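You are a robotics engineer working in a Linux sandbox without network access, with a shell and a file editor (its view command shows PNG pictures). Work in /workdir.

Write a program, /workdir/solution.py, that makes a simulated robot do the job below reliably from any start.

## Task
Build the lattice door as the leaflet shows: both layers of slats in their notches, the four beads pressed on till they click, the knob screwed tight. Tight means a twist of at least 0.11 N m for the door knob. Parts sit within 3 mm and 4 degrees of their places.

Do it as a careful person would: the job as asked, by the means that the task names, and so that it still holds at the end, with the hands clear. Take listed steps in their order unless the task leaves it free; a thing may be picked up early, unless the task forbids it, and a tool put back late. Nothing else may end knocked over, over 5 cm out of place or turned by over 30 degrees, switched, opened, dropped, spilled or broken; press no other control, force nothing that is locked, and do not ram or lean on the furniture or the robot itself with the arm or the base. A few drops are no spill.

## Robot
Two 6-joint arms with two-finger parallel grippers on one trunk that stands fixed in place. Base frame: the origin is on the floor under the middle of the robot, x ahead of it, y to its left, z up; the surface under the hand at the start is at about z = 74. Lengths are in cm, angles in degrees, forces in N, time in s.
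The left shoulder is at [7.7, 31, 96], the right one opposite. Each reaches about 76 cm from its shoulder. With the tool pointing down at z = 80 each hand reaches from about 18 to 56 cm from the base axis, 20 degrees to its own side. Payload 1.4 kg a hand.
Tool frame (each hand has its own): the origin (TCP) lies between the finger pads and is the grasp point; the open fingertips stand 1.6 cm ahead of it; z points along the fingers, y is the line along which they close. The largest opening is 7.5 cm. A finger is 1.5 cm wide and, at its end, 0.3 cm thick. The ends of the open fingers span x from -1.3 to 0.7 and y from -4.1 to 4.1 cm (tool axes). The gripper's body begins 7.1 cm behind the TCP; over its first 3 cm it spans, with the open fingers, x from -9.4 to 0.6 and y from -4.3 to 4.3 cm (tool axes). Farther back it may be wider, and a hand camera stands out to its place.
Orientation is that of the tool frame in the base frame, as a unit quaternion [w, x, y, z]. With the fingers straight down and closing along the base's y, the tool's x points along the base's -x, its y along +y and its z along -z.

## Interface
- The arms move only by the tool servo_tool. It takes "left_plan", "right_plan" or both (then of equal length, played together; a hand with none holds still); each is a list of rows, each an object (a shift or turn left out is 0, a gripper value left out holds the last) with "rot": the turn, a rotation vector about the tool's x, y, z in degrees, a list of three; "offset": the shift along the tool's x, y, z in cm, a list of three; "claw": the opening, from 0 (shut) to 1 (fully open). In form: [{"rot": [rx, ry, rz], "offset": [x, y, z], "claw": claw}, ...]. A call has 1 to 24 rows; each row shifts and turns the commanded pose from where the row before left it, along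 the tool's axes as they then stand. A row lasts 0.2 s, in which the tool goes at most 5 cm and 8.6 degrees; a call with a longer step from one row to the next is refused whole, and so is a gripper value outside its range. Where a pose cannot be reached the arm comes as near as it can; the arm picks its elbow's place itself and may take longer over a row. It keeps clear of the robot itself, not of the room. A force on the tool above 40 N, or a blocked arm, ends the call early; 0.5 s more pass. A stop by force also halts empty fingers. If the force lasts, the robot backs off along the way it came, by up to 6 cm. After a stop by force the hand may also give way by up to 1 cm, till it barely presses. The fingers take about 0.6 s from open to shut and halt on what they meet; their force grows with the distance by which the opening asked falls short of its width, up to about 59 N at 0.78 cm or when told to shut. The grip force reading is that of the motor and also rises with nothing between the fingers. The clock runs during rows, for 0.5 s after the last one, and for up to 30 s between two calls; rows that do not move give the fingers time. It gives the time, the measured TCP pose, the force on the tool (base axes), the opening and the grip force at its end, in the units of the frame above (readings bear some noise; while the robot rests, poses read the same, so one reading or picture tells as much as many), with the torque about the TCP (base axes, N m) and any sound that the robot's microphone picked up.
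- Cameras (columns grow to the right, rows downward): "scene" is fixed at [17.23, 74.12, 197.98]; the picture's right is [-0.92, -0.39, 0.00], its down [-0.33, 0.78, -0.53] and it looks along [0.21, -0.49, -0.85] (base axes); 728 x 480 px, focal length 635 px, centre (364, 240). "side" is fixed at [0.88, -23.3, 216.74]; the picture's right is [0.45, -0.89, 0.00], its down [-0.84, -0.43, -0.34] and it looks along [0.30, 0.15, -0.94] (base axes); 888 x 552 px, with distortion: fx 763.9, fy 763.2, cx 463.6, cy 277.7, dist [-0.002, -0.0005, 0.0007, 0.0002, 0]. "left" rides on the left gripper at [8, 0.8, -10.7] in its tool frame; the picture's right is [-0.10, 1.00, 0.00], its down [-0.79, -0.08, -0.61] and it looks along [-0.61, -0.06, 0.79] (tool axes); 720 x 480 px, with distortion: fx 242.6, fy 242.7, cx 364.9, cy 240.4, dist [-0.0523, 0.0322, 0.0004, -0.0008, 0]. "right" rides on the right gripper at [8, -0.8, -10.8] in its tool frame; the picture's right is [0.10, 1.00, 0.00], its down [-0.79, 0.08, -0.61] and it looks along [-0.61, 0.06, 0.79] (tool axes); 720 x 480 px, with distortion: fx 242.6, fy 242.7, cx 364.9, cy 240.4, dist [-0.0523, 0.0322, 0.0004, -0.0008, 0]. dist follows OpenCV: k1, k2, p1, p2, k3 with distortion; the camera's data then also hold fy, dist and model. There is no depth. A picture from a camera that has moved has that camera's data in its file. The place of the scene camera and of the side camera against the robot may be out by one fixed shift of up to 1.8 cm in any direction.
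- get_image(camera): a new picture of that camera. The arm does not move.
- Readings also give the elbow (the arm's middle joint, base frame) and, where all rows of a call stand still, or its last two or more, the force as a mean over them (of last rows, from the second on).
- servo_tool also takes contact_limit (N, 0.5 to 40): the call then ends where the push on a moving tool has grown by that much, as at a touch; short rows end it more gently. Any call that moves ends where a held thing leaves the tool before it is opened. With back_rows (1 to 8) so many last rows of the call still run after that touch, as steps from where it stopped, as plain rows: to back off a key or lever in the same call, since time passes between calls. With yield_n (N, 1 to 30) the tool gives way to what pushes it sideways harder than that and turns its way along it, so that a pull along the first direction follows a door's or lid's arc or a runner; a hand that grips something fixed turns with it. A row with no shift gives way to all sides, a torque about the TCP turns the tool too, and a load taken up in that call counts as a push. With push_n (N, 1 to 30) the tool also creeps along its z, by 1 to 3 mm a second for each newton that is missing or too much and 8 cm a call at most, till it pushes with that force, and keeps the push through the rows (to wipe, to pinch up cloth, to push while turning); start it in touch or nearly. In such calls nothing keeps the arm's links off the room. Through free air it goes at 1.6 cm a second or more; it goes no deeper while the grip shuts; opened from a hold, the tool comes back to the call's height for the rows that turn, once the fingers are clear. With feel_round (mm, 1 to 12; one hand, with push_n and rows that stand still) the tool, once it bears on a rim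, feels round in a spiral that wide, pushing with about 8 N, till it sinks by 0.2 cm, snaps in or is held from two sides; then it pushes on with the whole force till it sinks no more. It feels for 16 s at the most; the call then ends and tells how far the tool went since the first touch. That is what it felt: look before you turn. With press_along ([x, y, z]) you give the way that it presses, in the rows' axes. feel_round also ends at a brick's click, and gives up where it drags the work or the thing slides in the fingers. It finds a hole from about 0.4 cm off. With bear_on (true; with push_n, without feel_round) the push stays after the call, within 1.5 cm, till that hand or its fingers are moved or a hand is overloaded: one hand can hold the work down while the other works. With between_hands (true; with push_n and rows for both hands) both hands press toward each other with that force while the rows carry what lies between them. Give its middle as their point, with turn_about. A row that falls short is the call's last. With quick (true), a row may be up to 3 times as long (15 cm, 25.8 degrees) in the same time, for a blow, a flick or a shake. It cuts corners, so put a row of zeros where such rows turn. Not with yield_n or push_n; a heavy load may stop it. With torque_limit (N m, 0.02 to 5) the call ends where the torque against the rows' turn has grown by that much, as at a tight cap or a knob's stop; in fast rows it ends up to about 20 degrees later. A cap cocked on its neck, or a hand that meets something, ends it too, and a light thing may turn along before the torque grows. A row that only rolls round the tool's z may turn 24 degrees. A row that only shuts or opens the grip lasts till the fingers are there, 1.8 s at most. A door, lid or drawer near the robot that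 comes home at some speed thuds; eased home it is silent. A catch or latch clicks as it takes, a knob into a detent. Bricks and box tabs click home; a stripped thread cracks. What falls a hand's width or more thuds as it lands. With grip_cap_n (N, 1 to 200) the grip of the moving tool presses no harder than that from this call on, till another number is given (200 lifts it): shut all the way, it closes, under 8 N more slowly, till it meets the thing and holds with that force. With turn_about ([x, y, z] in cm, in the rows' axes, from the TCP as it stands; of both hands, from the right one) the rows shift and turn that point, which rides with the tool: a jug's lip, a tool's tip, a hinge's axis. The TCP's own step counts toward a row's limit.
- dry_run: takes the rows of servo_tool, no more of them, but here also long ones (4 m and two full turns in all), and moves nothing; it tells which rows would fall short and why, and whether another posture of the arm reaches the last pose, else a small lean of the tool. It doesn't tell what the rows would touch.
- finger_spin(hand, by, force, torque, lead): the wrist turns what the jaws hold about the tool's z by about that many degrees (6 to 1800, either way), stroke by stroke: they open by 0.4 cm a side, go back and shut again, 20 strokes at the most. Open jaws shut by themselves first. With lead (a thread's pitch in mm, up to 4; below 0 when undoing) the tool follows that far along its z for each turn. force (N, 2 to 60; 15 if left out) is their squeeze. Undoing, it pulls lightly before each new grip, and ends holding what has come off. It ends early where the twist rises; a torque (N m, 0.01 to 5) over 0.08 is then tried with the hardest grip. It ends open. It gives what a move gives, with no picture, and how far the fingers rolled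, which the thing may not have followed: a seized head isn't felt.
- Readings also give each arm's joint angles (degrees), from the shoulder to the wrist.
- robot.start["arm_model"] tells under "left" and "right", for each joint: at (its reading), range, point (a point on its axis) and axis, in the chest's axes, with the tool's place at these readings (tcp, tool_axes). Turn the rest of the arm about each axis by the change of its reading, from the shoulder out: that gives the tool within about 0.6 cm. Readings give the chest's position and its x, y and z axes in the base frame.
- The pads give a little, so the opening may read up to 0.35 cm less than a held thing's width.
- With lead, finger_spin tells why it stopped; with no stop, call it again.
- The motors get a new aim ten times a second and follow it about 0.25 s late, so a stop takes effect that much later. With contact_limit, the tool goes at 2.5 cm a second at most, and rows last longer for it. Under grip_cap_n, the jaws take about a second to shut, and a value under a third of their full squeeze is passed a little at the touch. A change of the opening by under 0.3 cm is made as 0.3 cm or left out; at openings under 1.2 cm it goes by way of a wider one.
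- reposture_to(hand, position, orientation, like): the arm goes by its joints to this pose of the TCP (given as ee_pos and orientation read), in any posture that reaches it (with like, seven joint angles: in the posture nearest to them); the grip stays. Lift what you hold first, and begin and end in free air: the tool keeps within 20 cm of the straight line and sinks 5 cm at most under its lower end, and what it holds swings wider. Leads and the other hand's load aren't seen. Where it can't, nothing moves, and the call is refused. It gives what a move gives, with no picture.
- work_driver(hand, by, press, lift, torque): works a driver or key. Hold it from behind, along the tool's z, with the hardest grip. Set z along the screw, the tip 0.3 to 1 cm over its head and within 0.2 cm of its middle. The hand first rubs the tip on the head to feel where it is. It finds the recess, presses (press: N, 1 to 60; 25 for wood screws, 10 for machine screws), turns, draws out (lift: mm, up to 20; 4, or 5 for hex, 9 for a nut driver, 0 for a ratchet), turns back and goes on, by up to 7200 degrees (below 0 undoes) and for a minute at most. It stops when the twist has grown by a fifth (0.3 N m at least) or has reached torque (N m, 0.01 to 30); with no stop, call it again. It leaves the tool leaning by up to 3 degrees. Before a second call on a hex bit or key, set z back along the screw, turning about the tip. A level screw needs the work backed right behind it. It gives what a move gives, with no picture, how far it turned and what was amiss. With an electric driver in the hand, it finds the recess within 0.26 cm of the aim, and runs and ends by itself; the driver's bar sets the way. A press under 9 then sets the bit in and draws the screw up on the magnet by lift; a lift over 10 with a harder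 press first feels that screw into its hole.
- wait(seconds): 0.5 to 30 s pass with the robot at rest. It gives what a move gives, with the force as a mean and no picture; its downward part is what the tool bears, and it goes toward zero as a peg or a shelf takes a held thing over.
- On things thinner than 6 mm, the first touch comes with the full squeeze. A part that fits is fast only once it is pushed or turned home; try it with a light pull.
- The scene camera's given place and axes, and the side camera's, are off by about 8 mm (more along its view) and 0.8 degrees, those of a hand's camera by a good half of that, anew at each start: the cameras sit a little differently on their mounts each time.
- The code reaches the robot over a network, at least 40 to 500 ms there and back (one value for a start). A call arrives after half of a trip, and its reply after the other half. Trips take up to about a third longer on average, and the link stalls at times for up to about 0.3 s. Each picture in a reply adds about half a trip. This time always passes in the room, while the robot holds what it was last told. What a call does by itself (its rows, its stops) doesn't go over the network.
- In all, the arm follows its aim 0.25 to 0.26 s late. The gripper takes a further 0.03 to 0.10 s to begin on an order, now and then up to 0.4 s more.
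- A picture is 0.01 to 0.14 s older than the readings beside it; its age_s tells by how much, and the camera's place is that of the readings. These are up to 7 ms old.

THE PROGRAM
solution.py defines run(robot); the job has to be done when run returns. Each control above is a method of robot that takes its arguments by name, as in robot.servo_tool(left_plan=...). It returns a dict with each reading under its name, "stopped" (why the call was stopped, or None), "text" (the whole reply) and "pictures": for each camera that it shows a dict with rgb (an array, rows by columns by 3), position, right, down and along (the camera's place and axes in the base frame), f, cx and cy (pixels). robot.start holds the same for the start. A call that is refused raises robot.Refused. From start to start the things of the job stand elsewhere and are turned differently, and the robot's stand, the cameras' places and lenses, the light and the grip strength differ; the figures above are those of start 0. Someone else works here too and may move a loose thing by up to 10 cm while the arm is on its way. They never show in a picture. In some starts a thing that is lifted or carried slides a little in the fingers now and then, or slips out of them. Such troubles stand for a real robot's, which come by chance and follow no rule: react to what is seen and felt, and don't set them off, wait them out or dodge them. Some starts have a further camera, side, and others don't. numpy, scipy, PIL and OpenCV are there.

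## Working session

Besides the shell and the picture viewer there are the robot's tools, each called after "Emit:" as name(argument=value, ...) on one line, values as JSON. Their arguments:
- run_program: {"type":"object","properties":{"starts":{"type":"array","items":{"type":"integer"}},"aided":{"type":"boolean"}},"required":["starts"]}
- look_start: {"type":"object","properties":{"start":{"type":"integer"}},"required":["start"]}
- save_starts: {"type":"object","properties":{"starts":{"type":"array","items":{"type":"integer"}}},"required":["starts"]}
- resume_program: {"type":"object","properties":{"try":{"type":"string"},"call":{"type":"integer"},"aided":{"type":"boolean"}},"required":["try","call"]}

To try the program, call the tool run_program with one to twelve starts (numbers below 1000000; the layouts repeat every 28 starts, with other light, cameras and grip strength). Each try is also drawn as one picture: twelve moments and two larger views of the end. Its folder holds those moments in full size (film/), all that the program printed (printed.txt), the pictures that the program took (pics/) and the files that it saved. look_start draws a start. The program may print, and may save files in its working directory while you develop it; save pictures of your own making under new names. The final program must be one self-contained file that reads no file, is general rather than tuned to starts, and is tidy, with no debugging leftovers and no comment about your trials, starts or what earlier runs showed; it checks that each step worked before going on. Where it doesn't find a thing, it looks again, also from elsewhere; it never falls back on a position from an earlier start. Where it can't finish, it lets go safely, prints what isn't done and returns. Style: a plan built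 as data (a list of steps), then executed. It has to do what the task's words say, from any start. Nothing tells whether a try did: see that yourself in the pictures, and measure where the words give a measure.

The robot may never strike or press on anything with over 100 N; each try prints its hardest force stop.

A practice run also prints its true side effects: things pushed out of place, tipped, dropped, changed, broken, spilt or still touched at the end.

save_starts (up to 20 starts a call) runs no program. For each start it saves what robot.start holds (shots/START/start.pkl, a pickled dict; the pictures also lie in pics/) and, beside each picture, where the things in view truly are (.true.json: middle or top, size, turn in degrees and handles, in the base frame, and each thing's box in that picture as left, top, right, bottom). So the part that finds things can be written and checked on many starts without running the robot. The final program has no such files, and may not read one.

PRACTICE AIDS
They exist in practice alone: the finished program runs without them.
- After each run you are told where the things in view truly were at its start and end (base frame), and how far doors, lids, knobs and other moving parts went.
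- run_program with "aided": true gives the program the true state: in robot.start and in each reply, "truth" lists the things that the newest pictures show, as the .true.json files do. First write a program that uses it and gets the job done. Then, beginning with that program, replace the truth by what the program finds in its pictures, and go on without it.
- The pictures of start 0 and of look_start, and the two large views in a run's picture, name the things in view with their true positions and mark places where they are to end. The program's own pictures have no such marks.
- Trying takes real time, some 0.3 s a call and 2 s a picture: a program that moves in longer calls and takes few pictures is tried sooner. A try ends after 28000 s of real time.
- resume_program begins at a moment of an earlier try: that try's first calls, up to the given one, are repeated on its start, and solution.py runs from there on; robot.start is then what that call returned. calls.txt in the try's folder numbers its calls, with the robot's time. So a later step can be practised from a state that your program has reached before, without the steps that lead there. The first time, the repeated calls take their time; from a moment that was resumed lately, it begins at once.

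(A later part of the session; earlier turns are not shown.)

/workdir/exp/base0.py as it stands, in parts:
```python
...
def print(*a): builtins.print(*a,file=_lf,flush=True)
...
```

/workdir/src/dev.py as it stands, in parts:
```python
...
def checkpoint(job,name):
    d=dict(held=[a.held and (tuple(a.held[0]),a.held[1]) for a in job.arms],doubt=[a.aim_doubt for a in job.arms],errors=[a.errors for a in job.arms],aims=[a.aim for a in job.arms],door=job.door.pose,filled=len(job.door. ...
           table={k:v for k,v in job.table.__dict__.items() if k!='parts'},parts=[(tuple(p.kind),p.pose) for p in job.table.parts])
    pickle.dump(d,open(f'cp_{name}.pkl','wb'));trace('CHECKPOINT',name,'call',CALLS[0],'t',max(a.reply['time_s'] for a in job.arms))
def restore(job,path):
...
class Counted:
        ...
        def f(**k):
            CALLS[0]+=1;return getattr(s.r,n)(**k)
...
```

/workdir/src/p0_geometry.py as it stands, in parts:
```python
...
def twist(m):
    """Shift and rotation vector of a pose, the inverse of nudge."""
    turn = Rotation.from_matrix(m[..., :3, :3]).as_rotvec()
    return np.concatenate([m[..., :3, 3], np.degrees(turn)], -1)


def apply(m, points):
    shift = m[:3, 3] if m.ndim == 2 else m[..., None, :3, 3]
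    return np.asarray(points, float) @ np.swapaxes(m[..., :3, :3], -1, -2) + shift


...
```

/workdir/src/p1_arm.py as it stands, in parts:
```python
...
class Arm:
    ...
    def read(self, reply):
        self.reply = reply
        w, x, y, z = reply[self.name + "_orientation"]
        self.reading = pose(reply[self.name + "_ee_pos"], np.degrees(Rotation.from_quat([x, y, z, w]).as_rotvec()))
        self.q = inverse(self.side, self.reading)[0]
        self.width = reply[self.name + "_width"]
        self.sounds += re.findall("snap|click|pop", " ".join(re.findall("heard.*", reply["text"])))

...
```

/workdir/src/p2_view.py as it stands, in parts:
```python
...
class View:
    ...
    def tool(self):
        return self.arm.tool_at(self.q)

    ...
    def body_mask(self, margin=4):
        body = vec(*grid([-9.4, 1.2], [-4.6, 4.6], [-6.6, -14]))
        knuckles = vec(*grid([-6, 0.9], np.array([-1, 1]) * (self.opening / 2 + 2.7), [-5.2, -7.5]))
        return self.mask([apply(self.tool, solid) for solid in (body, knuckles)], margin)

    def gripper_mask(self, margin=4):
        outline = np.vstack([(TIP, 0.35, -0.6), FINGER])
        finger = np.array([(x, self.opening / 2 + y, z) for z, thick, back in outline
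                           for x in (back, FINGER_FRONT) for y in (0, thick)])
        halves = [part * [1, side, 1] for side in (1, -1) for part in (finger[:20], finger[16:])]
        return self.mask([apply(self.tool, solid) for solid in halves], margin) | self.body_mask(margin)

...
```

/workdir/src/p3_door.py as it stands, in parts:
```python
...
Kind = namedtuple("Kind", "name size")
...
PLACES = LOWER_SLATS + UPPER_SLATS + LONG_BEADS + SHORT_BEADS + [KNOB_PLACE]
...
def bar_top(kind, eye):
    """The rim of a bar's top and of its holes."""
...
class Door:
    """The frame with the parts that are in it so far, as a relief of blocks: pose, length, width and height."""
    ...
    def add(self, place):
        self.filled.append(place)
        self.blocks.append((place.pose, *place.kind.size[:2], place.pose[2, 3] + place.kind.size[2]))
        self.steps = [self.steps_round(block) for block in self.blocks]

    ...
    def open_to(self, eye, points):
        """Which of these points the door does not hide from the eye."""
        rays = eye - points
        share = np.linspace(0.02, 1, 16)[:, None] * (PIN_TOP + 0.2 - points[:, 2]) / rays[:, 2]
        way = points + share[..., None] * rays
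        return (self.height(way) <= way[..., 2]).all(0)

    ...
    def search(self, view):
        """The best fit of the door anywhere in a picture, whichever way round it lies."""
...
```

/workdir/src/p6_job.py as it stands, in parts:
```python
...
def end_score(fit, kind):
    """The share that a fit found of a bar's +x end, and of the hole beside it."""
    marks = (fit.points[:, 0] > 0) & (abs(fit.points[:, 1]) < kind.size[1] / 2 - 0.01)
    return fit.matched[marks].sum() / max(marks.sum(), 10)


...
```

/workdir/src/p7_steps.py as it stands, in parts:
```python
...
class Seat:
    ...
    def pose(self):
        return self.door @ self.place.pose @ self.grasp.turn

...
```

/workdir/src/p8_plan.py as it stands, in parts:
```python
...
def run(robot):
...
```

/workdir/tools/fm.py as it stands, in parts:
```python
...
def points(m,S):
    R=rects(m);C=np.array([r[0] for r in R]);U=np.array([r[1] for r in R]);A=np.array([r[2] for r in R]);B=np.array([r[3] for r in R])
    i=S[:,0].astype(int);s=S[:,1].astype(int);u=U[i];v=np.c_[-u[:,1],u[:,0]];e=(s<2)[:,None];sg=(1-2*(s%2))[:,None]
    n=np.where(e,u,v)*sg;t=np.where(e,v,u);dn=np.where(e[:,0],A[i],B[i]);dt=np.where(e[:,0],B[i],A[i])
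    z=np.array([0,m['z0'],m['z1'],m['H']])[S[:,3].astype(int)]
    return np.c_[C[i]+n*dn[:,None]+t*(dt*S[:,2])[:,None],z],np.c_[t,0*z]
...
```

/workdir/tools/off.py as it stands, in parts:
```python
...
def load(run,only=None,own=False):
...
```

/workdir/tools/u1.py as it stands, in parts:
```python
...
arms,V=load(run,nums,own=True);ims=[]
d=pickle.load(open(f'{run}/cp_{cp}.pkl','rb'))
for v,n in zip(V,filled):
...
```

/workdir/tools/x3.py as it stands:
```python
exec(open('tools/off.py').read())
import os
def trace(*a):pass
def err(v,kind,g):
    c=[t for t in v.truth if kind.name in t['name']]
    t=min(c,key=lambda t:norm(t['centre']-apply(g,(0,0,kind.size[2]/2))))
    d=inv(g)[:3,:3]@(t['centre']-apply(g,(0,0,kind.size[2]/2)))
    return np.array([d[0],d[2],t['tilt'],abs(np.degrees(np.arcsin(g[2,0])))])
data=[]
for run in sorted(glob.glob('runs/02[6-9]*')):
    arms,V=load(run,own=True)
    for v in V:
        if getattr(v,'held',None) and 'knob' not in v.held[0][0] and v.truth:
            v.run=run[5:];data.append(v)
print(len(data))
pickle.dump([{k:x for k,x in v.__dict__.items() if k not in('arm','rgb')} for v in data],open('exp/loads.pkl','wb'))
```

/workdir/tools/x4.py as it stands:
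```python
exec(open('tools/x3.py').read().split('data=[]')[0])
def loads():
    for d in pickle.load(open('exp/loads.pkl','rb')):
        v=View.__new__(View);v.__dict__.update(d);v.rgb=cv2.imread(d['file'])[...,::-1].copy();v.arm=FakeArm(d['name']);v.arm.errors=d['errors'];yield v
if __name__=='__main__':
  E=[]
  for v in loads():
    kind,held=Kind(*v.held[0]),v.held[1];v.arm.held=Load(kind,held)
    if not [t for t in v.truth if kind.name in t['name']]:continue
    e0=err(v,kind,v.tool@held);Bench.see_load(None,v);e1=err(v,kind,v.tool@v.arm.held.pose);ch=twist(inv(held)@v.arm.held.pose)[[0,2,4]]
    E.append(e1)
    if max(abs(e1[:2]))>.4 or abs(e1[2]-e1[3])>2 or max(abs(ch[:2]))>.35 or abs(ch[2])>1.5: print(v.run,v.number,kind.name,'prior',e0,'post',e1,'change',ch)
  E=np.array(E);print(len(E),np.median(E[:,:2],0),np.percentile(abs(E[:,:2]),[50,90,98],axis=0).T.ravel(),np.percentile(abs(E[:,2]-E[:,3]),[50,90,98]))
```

```bash
cd /workdir; sed -i "s/glob.glob('runs\/02\[6-9\]\*')/glob.glob('runs\/02[689]*')/" tools/x3.py; python3 tools/x3.py; time python3 tools/x4.py | sed 's/  */ /g'
```

```text
367
026_start1 86 short slat prior [ 0.27 -0.07 1. 0.69] post [ 0.83 -0.07 1. 0.39] change [-0.56 0.01 0.31]
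026_start1 116 short bead prior [ 0.25 -0.54 6. 0.33] post [ 0.18 -0.12 6. 5.24] change [ 0.11 -0.44 -4.91]
026_start12 59 long slat prior [-0. -0.72 6. 0.82] post [-0.01 -0.23 6. 4.9 ] change [ 0.03 -0.49 -4.08]
026_start12 62 long slat prior [0.07 0.01 6. 3.07] post [-0. 0.03 6. 3.22] change [ 0.07 -0.02 0.15]
026_start12 64 long slat prior [0.22 0.05 7. 3.03] post [0.12 0.06 7. 3.22] change [ 0.1 -0.01 0.18]
026_start14 82 medium slat prior [ 0.41 -0.07 1. 0.94] post [ 0.5 -0.11 1. 0.77] change [-0.09 0.04 0.17]
026_start14 86 short slat prior [ 0.5 -0.05 0. 0.08] post [ 0.55 -0.07 0. 0.09] change [-0.04 0.02 0.16]
026_start14 90 short slat prior [0.37 0.06 1. 1.27] post [ 0.49 -0.04 1. 0.9 ] change [-0.12 0.1 0.37]
026_start14 96 long bead prior [ 0.34 -0.09 1. 0.71] post [ 0.47 -0.2 1. 0.26] change [-0.13 0.11 0.45]
026_start14 153 short bead prior [ 0.52 -0.94 11. 0.9 ] post [ 0.42 -0.27 11. 10.81] change [ 0.15 -0.73 -9.91]
026_start4 39 long slat prior [ 0.02 -0.05 1. 0.56] post [0.15 0.39 1. 0.94] change [-0.12 -0.45 -0.38]
026_start4 40 long slat prior [0.18 0.48 4. 3.2 ] post [0.19 0.47 4. 3.48] change [-0.01 0.01 0.28]
026_start4 59 long slat prior [ 0.16 -0.04 1. 0.92] post [0.16 0.66 1. 2.88] change [ 0.04 -0.7 -1.97]
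026_start4 60 long slat prior [0. 0.76 5. 3.41] post [-0. 0.71 5. 3.69] change [-0. 0.04 0.29]
026_start4 67 medium slat prior [0.23 0.03 1. 0.68] post [0.28 0.63 1. 4.9 ] change [ 0.03 -0.62 -4.22]
026_start4 68 medium slat prior [0.11 0.74 9. 4.52] post [-0. 0.71 9. 4.75] change [0.11 0.03 0.23]
026_start4 88 short slat prior [ 0.61 -0.08 1. 0.85] post [ 0.67 -0.06 1. 0.33] change [-0.07 -0.02 0.53]
026_start5 44 long slat prior [ 0.11 -0.25 3. 3.35] post [0.28 0.39 3. 3.51] change [-0.17 -0.64 0.17]
026_start5 62 long slat prior [ 0.15 -0.48 1. 3.25] post [ 0.15 -0.33 0. 1.83] change [ 0.06 -1.07 -5.08]
026_start5 64 long slat prior [ 0.07 -0.48 0. 3.11] post [-0.05 0.18 0. 0.33] change [ 0.16 -0.66 -2.79]
026_start5 79 long slat prior [ 0.05 -0.02 1. 0.91] post [ 0.21 -2.79 1. 13.59] change [ 0.45 3.65 14.49]
026_start5 80 long slat prior [-0.02 -1.31 3. 4.74] post [ 0.14 -0.16 3. 5.28] change [-0.15 -1.15 0.55]
026_start5 99 long slat prior [ 0.37 -0.02 1. 0.62] post [-0.08 0.28 1. 2.89] change [ 0.39 0.61 -2.27]
026_start5 100 long slat prior [-0.21 0.43 5. 2.79] post [-0.15 -0.45 5. 2.9 ] change [-0.01 -0.02 0.11]
026_start5 102 long slat prior [-0.1 -0.44 2. 3.32] post [-0.17 -0.26 2. 0.46] change [-0.15 -1.08 -3.78]
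026_start5 104 long slat prior [0.06 0.18 3. 3.11] post [ 0.38 -0.19 3. 5.91] change [-0.34 0.39 2.79]
026_start7 67 medium slat prior [ 0.2 -0.72 5. 0.57] post [0.05 0.03 5. 4.79] change [ 0.19 -0.75 -4.23]
026_start9 39 long slat prior [0.05 0.02 1. 0.45] post [0.19 0.74 1. 2.56] change [-0.09 -0.72 -2.11]
026_start9 40 long slat prior [0.15 0.84 5. 3.23] post [0.24 0.88 5. 4.92] change [-0.14 -0.04 1.68]
026_start9 47 medium slat prior [ 0.11 -0.06 1. 0.74] post [0.27 0.47 1. 2.41] change [-0.13 -0.53 -1.66]
026_start9 48 medium slat prior [0.2 0.57 6. 4.53] post [0.18 0.55 6. 4.53] change [ 0.02 0.02 -0. ]
026_start9 59 long slat prior [ 0.4 -1.72 9. 0.68] post [ 0.35 -0.33 9. 7.23] change [ 0.07 -1.43 -6.55]
026_start9 68 medium slat prior [0.19 0.08 4. 4.29] post [-0.14 0.56 4. 2.89] change [ 0.35 -0.48 -1.39]
026_start9 71 short slat prior [ 0.33 -0.05 1. 1.06] post [ 0.57 -0.13 1. 0.92] change [-0.24 0.09 0.14]
026_start9 72 short slat prior [0.46 0.16 7. 7.27] post [0.44 0.12 7. 7.5 ] change [0.01 0.04 0.23]
026_start9 83 long bead prior [ 0.45 -0.08 1. 0.71] post [ 0.31 -0.44 1. 0.42] change [0.14 0.36 0.28]
026_start9 121 short bead prior [ 0.7 -0.08 1. 1.08] post [ 0.42 -0.17 1. 0.52] change [0.27 0.09 0.55]
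028_start14 76 medium slat prior [ 0.46 -0.1 1. 0.95] post [ 0.53 -0.13 1. 0.75] change [-0.07 0.04 0.2 ]
028_start14 81 short slat prior [ 0.59 -0. 1. 0.72] post [ 0.54 -0.01 1. 0.41] change [0.04 0.01 0.31]
028_start14 86 short slat prior [0.2 0.05 1. 1.05] post [ 0.43 -0.01 1. 0.93] change [-0.23 0.07 0.11]
028_start14 93 long bead prior [ 0.42 -0.11 1. 1.07] post [ 0.46 -0.19 1. 0.75] change [-0.04 0.08 0.33]
028_start14 119 short bead prior [ 0.4 -0.08 1. 1.12] post [ 0.41 -0.14 1. 0.56] change [-0.01 0.06 0.56]
028_start2 59 short slat prior [0.41 0.08 1. 0.52] post [0.44 0.03 1. 0.61] change [-0.03 0.05 -0.09]
028_start2 83 medium slat prior [ 0.08 -0.04 179. 0.69] post [ 0.07 -0.03 179. 0.56] change [ 0.01 -0.01 0.13]
028_start2 84 medium slat prior [ 0.09 0.08 176. 4.67] post [ 0.08 0.07 176. 4.82] change [0.01 0.01 0.14]
028_start2 88 medium slat prior [ 0.09 -0.04 1. 1.07] post [ 0.37 -0.09 1. 1.12] change [-0.29 0.07 2.19]
029_start0 73 short slat prior [0.29 0.45 6. 0.74] post [0.18 0.1 6. 4.54] change [ 0.15 0.33 -3.8 ]
029_start3 29 medium slat prior [ -0.84 0.11 179. 0.5 ] post [ 0.24 0.32 179. 0.04] change [-1.08 -0.2 0.54]
029_start3 81 medium slat prior [ 0.24 -0.04 180. 0.11] post [ 0.26 -0.02 180. 0.04] change [-0.02 -0.02 0.15]
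029_start3 82 medium slat prior [ 0.13 -0.01 176. 4.69] post [ 0.12 0.03 176. 4.64] change [ 0. -0.03 -0.05]
029_start3 119 medium slat prior [-0.05 0.13 4. 4.49] post [-0.05 0.87 4. 0.66] change [ 0.09 -0.74 -3.83]
029_start3 122 medium slat prior [-0.11 0.41 3. 0.14] post [0.14 0.44 3. 0.07] change [-0.25 -0.03 0.07]
029_start3 136 medium slat prior [0.09 0.06 1. 0.87] post [0.23 1.01 1. 6.45] change [ 0.01 -0.96 -5.59]
029_start3 137 medium slat prior [ 0.18 1.06 10. 4.21] post [ 0.06 1.04 10. 4.46] change [0.11 0.02 0.25]
029_start3 233 short slat prior [0.37 0.04 1. 0.06] post [ 0.95 -0.06 1. 0.44] change [-0.58 0.09 -0.5 ]
029_start8 70 short slat prior [-0.29 0.35 1. 6.39] post [-0.08 0.11 1. 1.15] change [-0.28 0.23 7.55]
029_start8 109 short slat prior [0.33 0. 1. 1.06] post [ 0.46 -0.14 1. 0.31] change [-0.13 0.15 0.75]
367 [0.14 0.03] [0.14 0.33 0.5 0.07 0.21 0.69] [0.44 0.98 5.07]
real	0m27.676s
user	0m25.661s
sys	0m1.777s
```

```bash
cd /workdir; cat > tools/x5.py <<'E'
exec(open('tools/x4.py').read().split("if __name__")[0])
margin=int(sys.argv[1]);zs=float(sys.argv[2])
def see(view,kind,held):
    hidden=view.gripper_mask(margin) if margin>=0 else view.body_mask(0)
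    fit_bar = partial(view.fit, hidden=hidden, pivot=inv(held)[:3, 3])
    guess, steady, loose = view.tool @ held, (0.4, 0.03, 0.02, 0.1, 0.2, 0.4), (0.6, 0.03, zs, 0.1, 6, 0.4)
    rough = fit_bar(partial(bar_outline, kind), guess, loose, (24, 14, 8), by_colour=True).pose
    fits = [fit_bar(partial(bar_edges, kind), *how) for how in (
        (guess, steady, (4, 3, 2)), (guess, steady, (10, 6, 3, 2)), (guess, loose, (8, 5, 3, 2)), (rough, loose, (8, 5, 3, 2)))]
    merits = [fit.score + 0.2 * end_score(fit, kind) + bonus if fit.score > least else 0
              for fit, bonus, least in zip(fits, (0.14, 0.09, 0, 0), (0, 0, 0.7, 0.7))]
    return fits,int(np.argmax(merits))
E=[];S=[]
for v in loads():
    kind,held=Kind(*v.held[0]),v.held[1]
    if not [t for t in v.truth if kind.name in t['name']]:continue
    e0=err(v,kind,v.tool@held);fits,k=see(v,kind,held);e1=err(v,kind,fits[k].pose)
    for e in (e0,e1): e[2]=min(e[2],180-e[2])
    piv=pose(inv(held)[:3,3]);ch=twist(inv(v.tool@held@piv)@fits[k].pose@piv)[[0,2,4]]
    bad=lambda e:abs(e[1])>.3 or abs(e[2]-e[3])>2
    if not bad(e0):S.append(fits[0].score)
    if bad(e1) and not bad(e0) or k>1 or (bad(e0) and v.run[:3]!='026'): print(v.run,v.number,kind.name[:8],'BAD'*int(bad(e0)),'->','BAD'*int(bad(e1)),e1,k,'ch',ch,np.array([f.score for f in fits]),len(fits[0].points))
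print(np.percentile(S,[1,5,25,50]))
E
python3 tools/x5.py 1 0.4 | sed 's/  */ /g'
```

```text
026_start1 116 short be BAD -> [ 0.18 -0.13 6. 5.25] 3 ch [-0.07 -0.32 -4.92] [0.75 0.76 0.75 0.96] 120
026_start12 59 long sla BAD -> BAD [-0.02 -0.39 6. 4.39] 3 ch [-0.13 0.12 -3.57] [0.7 0.71 0.74 0.98] 63
026_start14 90 short sl -> [ 0.35 -0.17 1. 0.83] 3 ch [0.04 0.22 0.43] [0.89 0.94 0.99 1. ] 90
026_start14 153 short be BAD -> [ 0.41 -0.29 11. 10.82] 3 ch [-0.23 -0.43 -9.92] [0.28 0.28 0.31 0.95] 138
026_start5 44 long sla -> [0.28 0.3 3. 3.77] 2 ch [-0.16 -0.61 0.42] [0.81 0.76 0.97 0.97] 58
026_start5 62 long sla BAD -> BAD [ 0.14 -0.18 0. 2.47] 2 ch [-0.1 -0.46 -5.71] [0.79 0.88 0.97 0.65] 57
026_start5 64 long sla BAD -> BAD [ 0.03 -0.55 0. 4.31] 2 ch [ 0.07 -0.1 1.19] [0.86 0.88 1. 0.97] 59
026_start5 79 long sla -> BAD [ 0.23 -3.03 1. 13.94] 2 ch [ 0.78 1.94 14.85] [0.6 0.6 0.81 0.58] 58
026_start5 80 long sla BAD -> BAD [ 0.14 -0.38 3. 5.56] 2 ch [-0.15 -1.03 0.84] [0.67 0.67 0.94 0.84] 43
026_start5 84 long sla BAD -> BAD [ 0.12 -0.43 4. 6.58] 2 ch [-0.07 0.39 2.95] [0.82 0.82 0.97 0.95] 39
026_start5 99 long sla -> BAD [-0.08 0.38 1. 3.37] 2 ch [ 0.3 0.86 -2.74] [0.63 0.63 0.96 0.96] 57
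026_start5 102 long sla BAD -> BAD [-0.23 0.7 2. 4.64] 2 ch [-0.13 -0.82 -7.96] [0.6 0.6 0.92 0.92] 47
026_start7 67 medium s BAD -> [0.04 0.03 5. 4.8 ] 3 ch [ 0.04 -0.5 -4.23] [0.75 0.8 0.9 0.99] 87
026_start7 119 short be -> BAD [ 0.13 -0.35 1. 0.91] 3 ch [0.01 0.33 1.1 ] [0.49 0.61 0.84 0.85] 132
026_start9 59 long sla BAD -> BAD [ 0.34 -0.6 9. 6.28] 3 ch [-0.18 -0.46 -5.6 ] [0.66 0.65 0.84 0.99] 64
026_start9 60 long sla -> BAD [ 0.25 -0.05 1. 3.06] 0 ch [0.01 0.01 0.12] [0.94 0.94 0.92 0.93] 71
026_start9 83 long bea -> BAD [ 0.32 -0.43 1. 0.41] 3 ch [0.14 0.32 0.3 ] [0.64 0.55 0.83 0.84] 129
028_start14 86 short sl -> [ 0.28 -0.17 1. 0.61] 3 ch [-0.06 0.21 0.44] [0.85 0.92 0.99 1. ] 87
028_start2 124 short be -> [ 0.28 -0.28 1. 1.1 ] 3 ch [ 0.14 0.32 -0.65] [0.62 0.7 0.85 0.85] 132
029_start0 66 medium s -> BAD [0.12 0.55 5. 5.27] 2 ch [-0.09 -0.41 0.41] [0.81 0.81 0.99 0.97] 70
029_start0 73 short sl BAD -> [0.17 0.08 6. 4.58] 2 ch [ 0.01 0.31 -3.83] [0.57 0.62 0.92 0.49] 103
029_start0 88 short sl -> BAD [0.24 0.33 8. 8.68] 2 ch [-0.15 -0.26 1.28] [0.82 0.81 0.94 0.94] 102
029_start0 107 medium s -> BAD [0.14 0.36 1. 3.58] 3 ch [-0.12 0.03 -2.69] [0.88 0.9 0.7 0.99] 82
029_start0 108 medium s BAD -> BAD [0.06 0.32 5. 4.35] 0 ch [ 0.04 0.02 -0.07] [0.81 0.81 0.7 0.66] 81
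029_start3 29 medium s -> [0.21 0.17 1. 0.47] 3 ch [-1.03 -0.12 0.97] [0.61 0.63 0.62 0.92] 77
029_start3 109 short sl -> BAD [ 0.41 0.19 7. 10.16] 2 ch [-0.1 -0.03 2.95] [0.74 0.72 0.81 0.8 ] 107
029_start3 122 medium s BAD -> BAD [0.14 0.41 3. 0.22] 1 ch [-0.24 -0.02 0.36] [0.78 0.9 0.9 0.9 ] 72
029_start3 137 medium s BAD -> BAD [ 0.06 1.05 10. 4.38] 0 ch [ 0.12 -0. 0.17] [0.74 0.74 0.69 0.81] 90
029_start6 74 short sl -> BAD [ 0.18 -0.11 8. 10.47] 2 ch [0.07 0.22 2.89] [0.79 0.77 0.9 0.9 ] 95
029_start8 70 short sl BAD -> [-0.1 0.08 1. 1.02] 2 ch [0.03 0.3 7.42] [0.5 0.52 0.81 0.78] 98
[0.61 0.72 0.87 0.93]
```

```bash
cd /workdir; cat > tools/x6.py <<'E'
exec(open('tools/x4.py').read().split("if __name__")[0])
R=[]
for v in loads():
    kind,held=Kind(*v.held[0]),v.held[1]
    if not [t for t in v.truth if kind.name in t['name']] or v.run=='026_start5':continue
    e0=err(v,kind,v.tool@held);e0[2]=min(e0[2],180-e0[2]);row=[]
    for hidden in (v.body_mask(0),v.gripper_mask(1)):
        fit_bar = partial(v.fit, hidden=hidden, pivot=inv(held)[:3, 3])
        guess, steady, loose = v.tool @ held, (0.3, 0.03, 0.02, 0.1, 0.2, 0.4), (0.6, 0.03, 0.4, 0.1, 6, 0.4)
        rough = fit_bar(partial(bar_outline, kind), guess, loose, (24, 14, 8), by_colour=True).pose
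        fits = [fit_bar(partial(bar_edges, kind), *how) for how in ((guess, steady, (5, 3, 2)), (guess, loose, (8, 5, 3, 2)), (rough, loose, (8, 5, 3, 2)))]
        piv=pose(inv(held)[:3,3])
        row.append([np.r_[f.score,end_score(f,kind),twist(inv(guess@piv)@f.pose@piv)[[0,2,4]]] for f in fits])
    R.append((v.run,v.number,kind.name,e0,np.array(row)))
pickle.dump(R,open('exp/x6.pkl','wb'))
E
python3 tools/x6.py; cat > tools/x7.py <<'E'
import pickle,numpy as np
np.set_printoptions(precision=2,suppress=True,linewidth=220)
R=pickle.load(open('exp/x6.pkl','rb'))
for run,n,k,e,r in R:
    bad=abs(e[1])>.3 or abs(e[2]-e[3])>2 or e[0]<-.4
    m=r[...,0]+.2*r[...,1];gain=m[:,1:].max(1)-m[:,0];b=[r[i,1+m[i,1:].argmax()] for i in (0,1)]
    if bad or gain.max()>.13: print(run,n,k[:8],'BAD' if bad else '   ',gain,r[:,0,0],b[0][2:],b[1][2:])
X=np.array([r[:,0,2] for *_,r in R]);print(len(R),np.percentile(abs(X),[50,90,99],axis=0).T)
E
python3 tools/x7.py | sed 's/  */ /g'
```

```text
026_start1 116 short be BAD [0.32 0.25] [0.62 0.75] [-0.07 -0.33 -4.91] [-0.07 -0.32 -4.92]
026_start12 59 long sla BAD [0.36 0.37] [0.6 0.71] [-0.15 0.03 -4.08] [-0.13 0.12 -3.57]
026_start12 62 long sla BAD [0.08 0.03] [0.85 0.9 ] [ 0. -0.24 0.52] [ 0.02 -0.19 0.9 ]
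026_start12 64 long sla BAD [ 0.06 -0.04] [0.85 0.89] [ 0.05 -0.18 0.77] [ 0.35 0.46 18.01]
026_start14 66 short sl [0.13 0.11] [0.87 0.92] [-0.11 -0.17 0.8 ] [-0.11 -0.17 0.8 ]
026_start14 90 short sl [-0.14 0.21] [0.86 0.89] [-0. 0.27 2.86] [0.04 0.22 0.43]
026_start14 153 short be BAD [0.62 0.75] [0.27 0.28] [-0.24 -0.44 -9.91] [-0.23 -0.43 -9.92]
026_start2 70 medium s [0.14 0. ] [0.81 0.87] [-0.07 -0.06 0.05] [ 0.05 -0.05 0.16]
026_start4 39 long sla [0.18 0.09] [0.78 0.92] [-0.13 -0.4 -0.38] [-0.11 -0.29 0.19]
026_start4 40 long sla BAD [-0. -0.02] [0.94 1. ] [-0.02 -0.08 0.97] [-0.01 -0.05 1.19]
026_start4 59 long sla [ 0.17 -0.02] [0.76 0.98] [-0.03 -0.46 -1.97] [ 0.02 -0.16 0.94]
026_start4 60 long sla BAD [ 0.07 -0.18] [0.82 0.76] [0.05 0.16 1.84] [ 0.34 0.88 15.13]
026_start4 67 medium s [ 0.21 -0. ] [0.74 0.99] [-0.13 -0.39 -4.22] [-0.02 0.04 1.39]
026_start4 68 medium s BAD [0.07 0.04] [0.79 0.73] [0.94 0.13 1.28] [ 1.09 0.6 12.05]
026_start7 67 medium s BAD [0.33 0.33] [0.63 0.75] [ 0.04 -0.51 -4.23] [ 0.04 -0.5 -4.23]
026_start9 39 long sla [ 0.16 -0.02] [0.7 0.97] [-0.16 -0.46 -2.11] [-0.09 -0.1 0.29]
026_start9 40 long sla BAD [ 0.19 -0.06] [0.76 0.87] [-0.07 -0.26 1.68] [ 0.27 0.62 14.23]
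026_start9 47 medium s [0.16 0.02] [0.68 0.96] [-0.19 -0.43 -1.66] [-0.15 -0.17 0.69]
026_start9 48 medium s BAD [ 0.02 -0.17] [0.85 0.88] [0.05 0.14 0.4 ] [ 0.22 0.61 13.6 ]
026_start9 59 long sla BAD [0.36 0.45] [0.55 0.66] [-0.2 -0.61 -6.55] [-0.18 -0.46 -5.6 ]
026_start9 67 medium s [0.15 0. ] [0.64 0.96] [-0.11 -0.51 -2.05] [-0.05 -0.18 0.98]
026_start9 68 medium s [ 0.16 -0.02] [0.61 0.82] [ 0.31 -0.4 -1.39] [ 0.06 -0.5 -6.78]
026_start9 83 long bea [0.19 0.24] [0.54 0.63] [0.15 0.33 0.28] [0.14 0.32 0.3 ]
028_start2 39 long sla [0.21 0.3 ] [0.69 0.69] [-0.11 0.02 0.77] [ 0.21 0.5 11.88]
028_start2 40 long sla [0.1 0.14] [0.81 0.84] [-0.07 -0.28 0.49] [-0.09 -0.35 0.06]
028_start2 88 medium s [0.13 0.03] [0.73 0.95] [-0.22 -0.1 2.19] [-0.12 0.01 1.87]
028_start2 124 short be [0.49 0.37] [0.48 0.63] [ 0.15 0.32 -0.65] [ 0.14 0.32 -0.65]
029_start0 26 medium s [0.13 0.08] [0.62 0.85] [-0.14 -0.45 -3.55] [-0.08 -0.13 1.04]
029_start0 66 medium s [0.12 0.17] [0.83 0.81] [-0.08 -0.37 0.62] [-0.09 -0.41 0.41]
029_start0 73 short sl BAD [0.21 0.32] [0.63 0.57] [ 0. 0.29 -3.8 ] [ 0.01 0.31 -3.83]
029_start0 88 short sl [0.08 0.15] [0.85 0.83] [-0.14 -0.25 1.19] [-0.15 -0.26 1.28]
029_start0 107 medium s [-0.03 0.14] [0.85 0.91] [-0.06 0.2 0.41] [-0.12 0.03 -2.69]
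029_start0 108 medium s BAD [-0.01 -0.07] [0.81 0.81] [0.07 0.18 1.18] [ 1.14 0.95 14.61]
029_start3 29 medium s BAD [0.38 0.49] [0.53 0.61] [-1.06 -0.23 0.54] [-1.03 -0.12 0.97]
029_start3 109 short sl [0.11 0.18] [0.66 0.74] [-0.15 -0.18 1.53] [-0.1 -0.03 2.95]
029_start3 119 medium s [0.27 0.09] [0.61 0.81] [-0.04 -0.51 -3.83] [ 0.22 -0.15 0.78]
029_start3 122 medium s BAD [0.25 0.2 ] [0.73 0.79] [-0.31 -0.33 -0.12] [-0.25 -0.04 1.67]
029_start3 136 medium s [0.21 0.02] [0.71 0.99] [-0.2 -0.65 -5.59] [-0.1 -0.17 1.12]
029_start3 137 medium s BAD [0.11 0.05] [0.78 0.73] [0.75 0.09 1.24] [0.87 0.4 8.24]
029_start3 146 short sl [0.26 0.06] [0.56 0.93] [-0.08 -0.29 1.83] [-0.08 -0.27 1.74]
029_start3 241 long bea [0.16 0.14] [0.52 0.66] [0.05 0.2 6.93] [0.06 0.21 7.07]
029_start6 42 long sla [0.23 0.28] [0.74 0.78] [-0.19 -0.04 1.12] [-0.21 -0.13 0.5 ]
029_start6 74 short sl [0.04 0.17] [0.8 0.81] [0.04 0.18 2.77] [0.07 0.22 2.89]
029_start8 67 short sl [0.13 0.11] [0.79 0.83] [-0.07 -0.08 0.73] [-0.09 -0.1 0.86]
029_start8 70 short sl BAD [0.31 0.33] [0.5 0.48] [0.02 0.28 7.55] [0.03 0.3 7.42]
351 [[0.02 0.09 0.26]
 [0.02 0.09 0.24]]
```

```bash
cd /workdir; cat > tools/x8.py <<'E'
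import glob,re,numpy as np
np.set_printoptions(precision=2,suppress=True,linewidth=220)
G=[]
for f in sorted(glob.glob('runs/02[89]*/log.txt')+glob.glob('runs/0[3-9]*/log.txt')):
    ch=[]
    for l in open(f):
        if l.startswith('CHECK '):
            a,b=l[6:].split('] [');ch.append((eval(a+']'),np.array(b.strip(' ]\n').split(),float)))
        if l.startswith('TRUTH') and 'slat' in l and ch:
            d=np.array(re.search(r'\[(.*?)\]',l).group(1).split(),float);bad=abs(d[2])>.15
            sh=[s for c,_ in ch for n,s in c if n>15];y=np.array([o[[1,4]] for _,o in ch])
            G.append((bad,min(sh),np.mean(sh),abs(y).max(),abs(y[0]-y[-1]).max()))
            if bad or min(sh)<.62 or abs(y).max()>.12: print(f[5:-8],l[6:24],d,[c for c,_ in ch],y.ravel())
            ch=[]
G=np.array(G,float);print(len(G));print(np.percentile(G[G[:,0]==0,1:],[0,5,50,95,100],axis=0).T)
E
python3 tools/x8.py
```

```text
028_start14 lower short slat [ [ 0.11 -0.04 -0.05] [[(50, 0.58), (50, 0.84)], [(50, 0.66), (50, 0.82)]] [-0.07 -0.04 -0.02  0.  ]
028_start14 lower short slat [ [-0.04  0.09 -0.05] [[(50, 0.7), (50, 0.76)], [(50, 0.54), (50, 1.0)]] [-0.   -0.04  0.03  0.03]
028_start2 lower medium slat  [-0.03  0.01 -0.05] [[(50, 0.78), (50, 0.9)], [(50, 0.58), (50, 0.98)]] [-0.03 -0.11  0.   -0.07]
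028_start2 lower short slat [ [-0.03 -0.03 -0.05] [[(50, 0.76), (50, 0.86)], [(50, 0.52), (50, 1.0)]] [-0.07 -0.05  0.   -0.01]
028_start2 lower short slat [ [-0.12  0.03 -0.05] [[(50, 0.8), (50, 0.92)], [(50, 0.54), (50, 0.74)]] [-0.02 -0.02 -0.04 -0.02]
029_start0 lower short slat [ [-0.04 -0.04 -0.05] [[(50, 0.7), (50, 0.96)], [(50, 0.58), (50, 0.88)]] [-0.04  0.06 -0.01  0.08]
029_start3 upper medium slat  [0.12 0.05 0.45] [[(50, 0.34), (50, 0.3)], [(50, 0.96), (50, 0.58)]] [-0.03  0.13 -0.09  0.18]
029_start3 upper medium slat  [0.13 0.19 0.45] [[(50, 1.0), (50, 0.56)], [(50, 0.96), (50, 0.46)]] [ 0.04 -0.16 -0.01  0.44]
029_start6 lower medium slat  [ 0.03 -0.01 -0.05] [[(50, 0.84), (50, 0.92)], [(50, 0.64), (50, 0.9)]] [0.01 0.02 0.06 0.14]
029_start6 lower short slat [ [ 0.03  0.02 -0.05] [[(50, 0.6), (50, 0.86)], [(50, 0.66), (50, 0.82)]] [-0.05  0.01 -0.02  0.05]
029_start6 lower short slat [ [ 0.04  0.03 -0.05] [[(50, 0.58), (50, 0.78)], [(50, 0.76), (50, 0.84)]] [ 0.01 -0.06  0.08  0.04]
029_start8 lower medium slat  [ 0.04  0.07 -0.05] [[(50, 0.82), (50, 0.9)], [(50, 0.5), (50, 0.96)]] [-0.02 -0.12  0.07 -0.06]
029_start8 lower short slat [ [ 0.11  0.1  -0.05] [[(50, 0.72), (50, 0.82)], [(50, 0.6), (50, 1.0)]] [-0.01 -0.04  0.05  0.03]
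54
[[0.5  0.54 0.73 0.94 1.  ]
 [0.72 0.74 0.86 0.98 1.  ]
 [0.04 0.04 0.08 0.11 0.14]
 [0.01 0.02 0.06 0.13 0.15]]
```

```bash
cd /workdir; cat > tools/x9.py <<'E'
exec(open('tools/off.py').read())
import re
def trace(*a):pass
items=[]
for f in sorted(glob.glob('runs/02[89]*/log.txt')):
    run=f[:-8];cp=None;ch=[]
    for l in open(f):
        if l.startswith('CHECKPOINT'):cp=int(l.split()[1])
        if l.startswith('view '):n=int(l.split()[1])
        if l.startswith('CHECK '):ch.append(n)
        if l.startswith('TRUTH') and 'slat' in l and ch:
            d=np.array(re.search(r'\[(.*?)\]',l).group(1).split(),float);items.append((run,cp,ch[-2:],abs(d[2])>.15));ch=[]
cache={};out=[]
for run,cp,ns,bad in items:
    if run not in cache: cache={run:{v.number:v for v in load(run,only=[n for r,_,m,_ in items if r==run for n in m],own=True)[1]}}
    d=pickle.load(open(f'{run}/cp_{cp}.pkl','rb'));door=Door();door.pose=d['door'];[door.add(p) for p in PLACES[:d['filled']]];place=PLACES[d['filled']]
    row=[]
    for n in ns:
        v=cache[run][n];D=door.fit(v,door.pose).pose;P=D@place.pose
        def edges(eye):
            p,dr=bar_top(place.kind,eye);ok=door.open_to(apply(place.pose,eye),apply(place.pose,p));return p[ok],dr[ok]
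        fit=v.fit(edges,P,(0.08, 0.06, 0.03, 0.3, 0.1, 0.2),(3,2),v.gripper_mask())
        row+=[fit.matched[fit.points[:,0]*e>place.kind.size[0]/6].mean() for e in(1,-1)]
    out.append((bad,*row))
    if bad or min(row)<.75:print(run,ns,place.name,bad,np.array(row))
out=np.array(out);g=out[out[:,0]==0,1:]
print(np.percentile(g.min(1),[0,5,50]),np.percentile(((g[:,:2]+g[:,2:])/2).min(1),[0,5,50]))
E
python3 tools/x9.py
```

```text
runs/028_start14 [58, 59] lower short slat False [0.91 0.63 1.   0.78]
runs/028_start14 [78, 79] upper medium slat False [0.64 0.98 0.98 1.  ]
runs/028_start2 [56, 57] lower short slat False [0.9  1.   0.74 1.  ]
runs/029_start0 [94, 95] lower short slat False [0.74 1.   0.73 1.  ]
runs/029_start3 [83, 84] lower medium slat False [0.68 0.98 0.98 1.  ]
runs/029_start3 [120, 121] upper medium slat True [0.34 0.32 0.96 0.58]
runs/029_start3 [138, 139] upper medium slat True [1.   0.58 0.96 0.48]
runs/029_start3 [143, 144] upper medium slat False [0.98 1.   1.   0.74]
runs/029_start6 [48, 49] lower medium slat False [0.92 1.   1.   0.73]
runs/029_start6 [80, 81] lower short slat False [0.67 0.9  0.78 0.93]
runs/029_start6 [85, 86] upper long slat False [1.   0.74 0.98 0.86]
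runs/029_start6 [103, 104] upper medium slat False [0.96 0.62 1.   0.94]
runs/029_start8 [59, 60] lower medium slat False [0.96 0.89 0.98 0.71]
runs/029_start8 [64, 65] lower medium slat False [0.91 1.   0.71 0.96]
[0.62 0.65 0.85] [0.71 0.76 0.88]
```

```bash
cd /workdir; grep -A6 "^RAKE" runs/029_start0/log.txt runs/029_start6/log.txt | grep -E "RAKE|view|bar fit" | cut -c6-140 | head -24; grep -B6 "fingers missed" runs/029_start0/log.txt runs/029_start6/log.txt | grep -v -E "File|\^|raise|self\.|step" | cut -c6-160 | head; grep -B5 "^TROUBLE" runs/029_start0/log.txt runs/029_start6/log.txt | grep -B3 -A2 -E "w (0.00|[0-9.]+) $" | grep -E "RETRIEVE|===|w 0.00|w [0-9]" | cut -c6-140 | head -30
```

```text
029_start0/log.txt:RAKE left 18.33 [75.23 27.01 75.97] [ 0.74 -0.03 -0.67] [-11.26   6.5    0.  ]
029_start0/log.txt-view 127 left
029_start0/log.txt-bar fit 0.95 133 [-0.1  -0.39 -0.01  0.   -0.    0.47]
029_start0/log.txt:RAKE left 18.02 [75.15 27.02 75.89] [ 0.79 -0.03 -0.62] [-12.56  -3.36   0.  ]
029_start0/log.txt-view 140 left
029_start0/log.txt-bar fit 0.89 106 [ 0.15 -0.55 -0.04  0.01  0.   -0.  ]
029_start0/log.txt:RAKE left 17.96 [75.35 27.01 75.97] [ 0.74 -0.03 -0.67] [-11.26   6.5    0.  ]
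029_start0/log.txt-view 153 left
029_start0/log.txt-bar fit 0.90 144 [-0.01 -0.32 -0.02  0.   -0.01 -0.28]
029_start0/log.txt:RAKE left 17.96 [75.16 27.04 75.97] [ 0.74 -0.03 -0.67] [-12.56  -3.36   0.  ]
029_start0/log.txt-view 166 left
029_start0/log.txt-bar fit 0.87 107 [ 0.02 -0.58 -0.03  0.01  0.   -0.6 ]
029_start0/log.txt:RAKE left 18.04 [75.57 26.89 75.97] [ 0.74 -0.03 -0.67] [-11.26   6.5    0.  ]
029_start0/log.txt-view 179 left
029_start0/log.txt-bar fit 0.85 131 [-0.07 -0.46 -0.01  0.   -0.    0.24]
029_start0/log.txt:RAKE left 18.14 [75.81 24.97 76.05] [ 0.69 -0.05 -0.72] [-11.26   6.5    0.  ]
029_start0/log.txt-view 192 left
029_start0/log.txt-bar fit 0.82 91 [-0.06 -0.3   0.    0.   -0.    0.37]
029_start0/log.txt:RAKE left 17.98 [75.2  26.63 75.97] [ 0.74 -0.04 -0.67] [-11.26   6.5    0.  ]
029_start0/log.txt-view 205 left
029_start0/log.txt-bar fit 0.51 150 [-0.19 -0.29 -0.01  0.   -0.   -1.01]
029_start0/log.txt:RAKE left 17.90 [75.12 26.89 75.97] [ 0.74 -0.03 -0.67] [-12.56  -3.36   0.  ]
029_start0/log.txt-view 218 left
029_start0/log.txt-bar fit 0.55 109 [ 0.76 -0.31 -0.03  0.01  0.   -1.15]
029_start0/log.txt:<run_path>.Trouble: the fingers missed the long slat

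029_start6/log.txt:<run_path>.Trouble: the fingers missed the medium slat
029_start0/log.txt-left t 185 at [44.75 13.17 77.53] lag [ 0.05 -0.23  0.32] [ 0.3  -0.17 -0.08] w 2.90 
029_start0/log.txt-left t 186 at [44.79 13.32 76.34] lag [ 0.09 -0.07  0.63] [ 0.15 -0.06 -0.3 ] w 2.90 
029_start0/log.txt-left t 187 at [44.87 13.2  76.35] lag [ 0.17 -0.19  0.65] [ 0.41 -0.16 -0.1 ] w 0.00 
029_start0/log.txt-left t 188 at [44.88 13.32 76.33] lag [ 0.18 -0.07  0.63] [ 0.06 -0.4  -0.17] w 2.90 
029_start0/log.txt-left t 388 at [51.15  6.92 82.97] lag [0.07 0.24 0.12] [-0.04 -0.67  0.07] w 1.67 
029_start0/log.txt-left t 389 at [51.16  6.9  83.02] lag [0.08 0.22 0.17] [-0.14 -0.51 -0.05] w 3.96 
029_start0/log.txt-left t 389 at [51.16  6.9  83.02] lag [0.08 0.22 0.17] [-0.14 -0.51 -0.05] w 3.96 
029_start0/log.txt-right t 696 at [45.34 -3.41 83.17] lag [ 0.   -0.22 -0.09] [-0.25  0.68  0.09] w 1.65 
029_start0/log.txt-right t 696 at [45.33 -3.41 83.15] lag [-0.01 -0.22 -0.11] [-0.28  0.69 -0.01] w 3.96 
029_start0/log.txt-right t 697 at [45.33 -3.42 83.15] lag [-0.01 -0.23 -0.11] [-0.28  0.69 -0.01] w 3.96 
029_start0/log.txt-right t 1091 at [ 28.53 -45.21  95.55] lag [ 0.52 -0.21  0.55] [ 0.33  0.2  -0.3 ] w 7.48 
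029_start0/log.txt-left t 1095 at [75.25 27.   83.39] lag [0.05 0.38 0.42] [ 0.01 -0.24 -0.08] w 0.00 
029_start0/log.txt-view 205 left
029_start0/log.txt-right t 1138 at [ 28.54 -45.37  95.73] lag [ 0.53 -0.37  0.74] [ 0.29 -0.02 -0.28] w 7.48 
029_start0/log.txt-left t 1142 at [75.18 27.55 83.43] lag [0.06 0.68 0.46] [0.16 0.4  0.11] w 0.00 
029_start0/log.txt-view 218 left
029_start0/log.txt-right t 1185 at [ 28.66 -45.44  95.77] lag [ 0.65 -0.44  0.77] [ 0.22  0.23 -0.3 ] w 7.48 
029_start0/log.txt-left t 1190 at [75.38 26.56 83.22] lag [ 0.02 -0.1   0.25] [0.36 0.27 0.2 ] w 0.00 
029_start0/log.txt-view 231 left
029_start0/log.txt-right t 1233 at [ 28.11 -45.07  95.05] lag [ 0.11 -0.08  0.06] [-0.11 -0.3   0.18] w 7.48 
029_start0/log.txt-left t 1237 at [75.12 26.74 83.34] lag [-0.05 -0.14  0.38] [ 0.53 -0.22  0.3 ] w 0.00 
029_start0/log.txt-view 244 left
029_start0/log.txt-right t 1280 at [ 28.34 -45.05  94.91] lag [ 0.34 -0.06 -0.08] [ 0.11 -0.34  0.06] w 7.48 
029_start0/log.txt-left t 1284 at [75.49 27.02 83.59] lag [ 0.27 -0.01  0.63] [0.49 0.15 0.34] w 0.00 
029_start0/log.txt-view 257 left
029_start6/log.txt-left t 326 at [55.27  2.97 82.76] lag [ 0.12  0.1  -0.23] [ 0.11  0.36 -0.1 ] w 1.68 
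029_start6/log.txt-left t 327 at [55.29  2.99 82.72] lag [ 0.14  0.12 -0.27] [ 0.11  0.36 -0.1 ] w 3.98 
029_start6/log.txt-left t 328 at [55.29  2.99 82.72] lag [ 0.14  0.12 -0.27] [ 0.11  0.36 -0.1 ] w 3.98 
029_start6/log.txt-right t 537 at [ 51.92 -40.61  77.51] lag [ 0.29 -0.04  0.29] [ 0.45 -0.41 -0.32] w 2.88 
029_start6/log.txt-right t 538 at [ 51.9  -40.59  75.97] lag [ 0.27 -0.02  0.25] [ 0.45 -0.3  -0.32] w 2.88 
```

```bash
cd /workdir; grep -B28 "Trouble: the fingers missed" runs/029_start0/log.txt | grep -v -E "File|\^|raise|self\.|step|return|~~" | cut -c1-170 | head -14;  grep -B28 "Trouble: the fingers missed" runs/029_start6/log.txt | grep -v -E "File|\^|raise|self\.|step|return|~~" | cut -c1-170 | head -14
```

```text
found short slat [ 62.84 -38.47] 6.00 gain 0.91 red 0.57 free 1.00
found short slat [77.73 22.09] 106.50 gain 0.89 red 0.55 free 0.98
knobs [(9.9, array([ 37.29, -30.06]))]
knob fit lying knob [ -0.39   0.01 312.8 ] contrast 1.62 [1021, 1310, 1215, 1220, 1217, 1309, 1311]
CHECKPOINT 1 call 108 t 173.10
costs [0.92 1.09]
===== lower long slat [0. 0.] long slat [51.85 13.78] 0.84 left [ 7.41  0.    1.72 -0.   10.   -0.  ]
right t 180 at [ 27.94 -45.09  95.22] lag [-0.06 -0.09  0.22] [-0.14  0.18 -0.16] w 7.48 
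left t 183 at [44.44 13.28 83.04] lag [-0.03  0.09  0.32] [0.44 0.04 0.03] w 2.90 
view 41 left
bar fit 0.89 122 [-0.24 -0.08  0.01  0.   -0.   -0.7 ]
left t 185 at [44.75 13.17 77.53] lag [ 0.05 -0.23  0.32] [ 0.3  -0.17 -0.08] w 2.90 
left t 186 at [44.79 13.32 76.34] lag [ 0.09 -0.07  0.63] [ 0.15 -0.06 -0.3 ] w 2.90 
left t 187 at [44.87 13.2  76.35] lag [ 0.17 -0.19  0.65] [ 0.41 -0.16 -0.1 ] w 0.00 
view 86 right
door fit 0.75 787 [ 0.23  0.24 -0.01  0.2   0.33 -0.29]
CHECK [(50, 0.86), (50, 0.98)] [ 0.01 -0.02 -0.09  0.01 -0.03 -0.08]
right t 532 at [47.39 -6.36 83.21] lag [ 0.07 -0.07  0.21] [-0.21 -0.12 -0.38] w 2.88 
TRUTH upper long slat [-0.11  0.04 -0.05] yaw 0.00 tilt 0 z [75.7, 76.6] frame [44.5, -9.7, 75.8] -91.00
CHECKPOINT 7 call 320 t 531.60
costs [ 0.89 52.4 ]
===== upper medium slat [-2.83 -2.83] medium slat [ 54.91 -40.41] 0.81 right [ 3.41  0.    1.72 -0.   10.   -0.  ]
right t 535 at [ 51.67 -40.47  83.  ] lag [ 0.17 -0.15  0.29] [ 0.67 -0.53  0.09] w 2.88 
view 87 right
bar fit 0.91 150 [-0.13  0.29 -0.01 -0.   -0.01 -0.77]
right t 537 at [ 51.92 -40.61  77.51] lag [ 0.29 -0.04  0.29] [ 0.45 -0.41 -0.32] w 2.88 
right t 538 at [ 51.9  -40.59  75.97] lag [ 0.27 -0.02  0.25] [ 0.45 -0.3  -0.32] w 2.88 
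right t 539 at [ 51.89 -40.61  75.95] lag [ 0.25 -0.04  0.23] [ 0.35  0.05 -0.31] w 0.00 
```

```bash
cd /workdir; grep -A40 "Trouble: the fingers missed" runs/029_start6/log.txt | grep "found medium"; cat > tools/y1.py <<'E'
exec(open('tools/off.py').read())
ims=[]
for a in sys.argv[1:]:
    run,n=a.split(':');arms,V=load('runs/'+run,only=[int(n)],own=True);ims.append(V[0].rgb[...,::-1])
while len(ims)%2:ims.append(ims[0]*0)
cv2.imwrite('v/a.png',np.vstack([np.hstack(ims[i:i+2]) for i in range(0,len(ims),2)]))
E
python3 tools/y1.py 029_start0:179 029_start0:205
```

```text
found medium slat [ 51.46 -32.4 ] 178.50 gain 0.92 red 0.57 free 1.00
found medium slat [73.68 20.45] 96.00 gain 0.86 red 0.53 free 0.98
```

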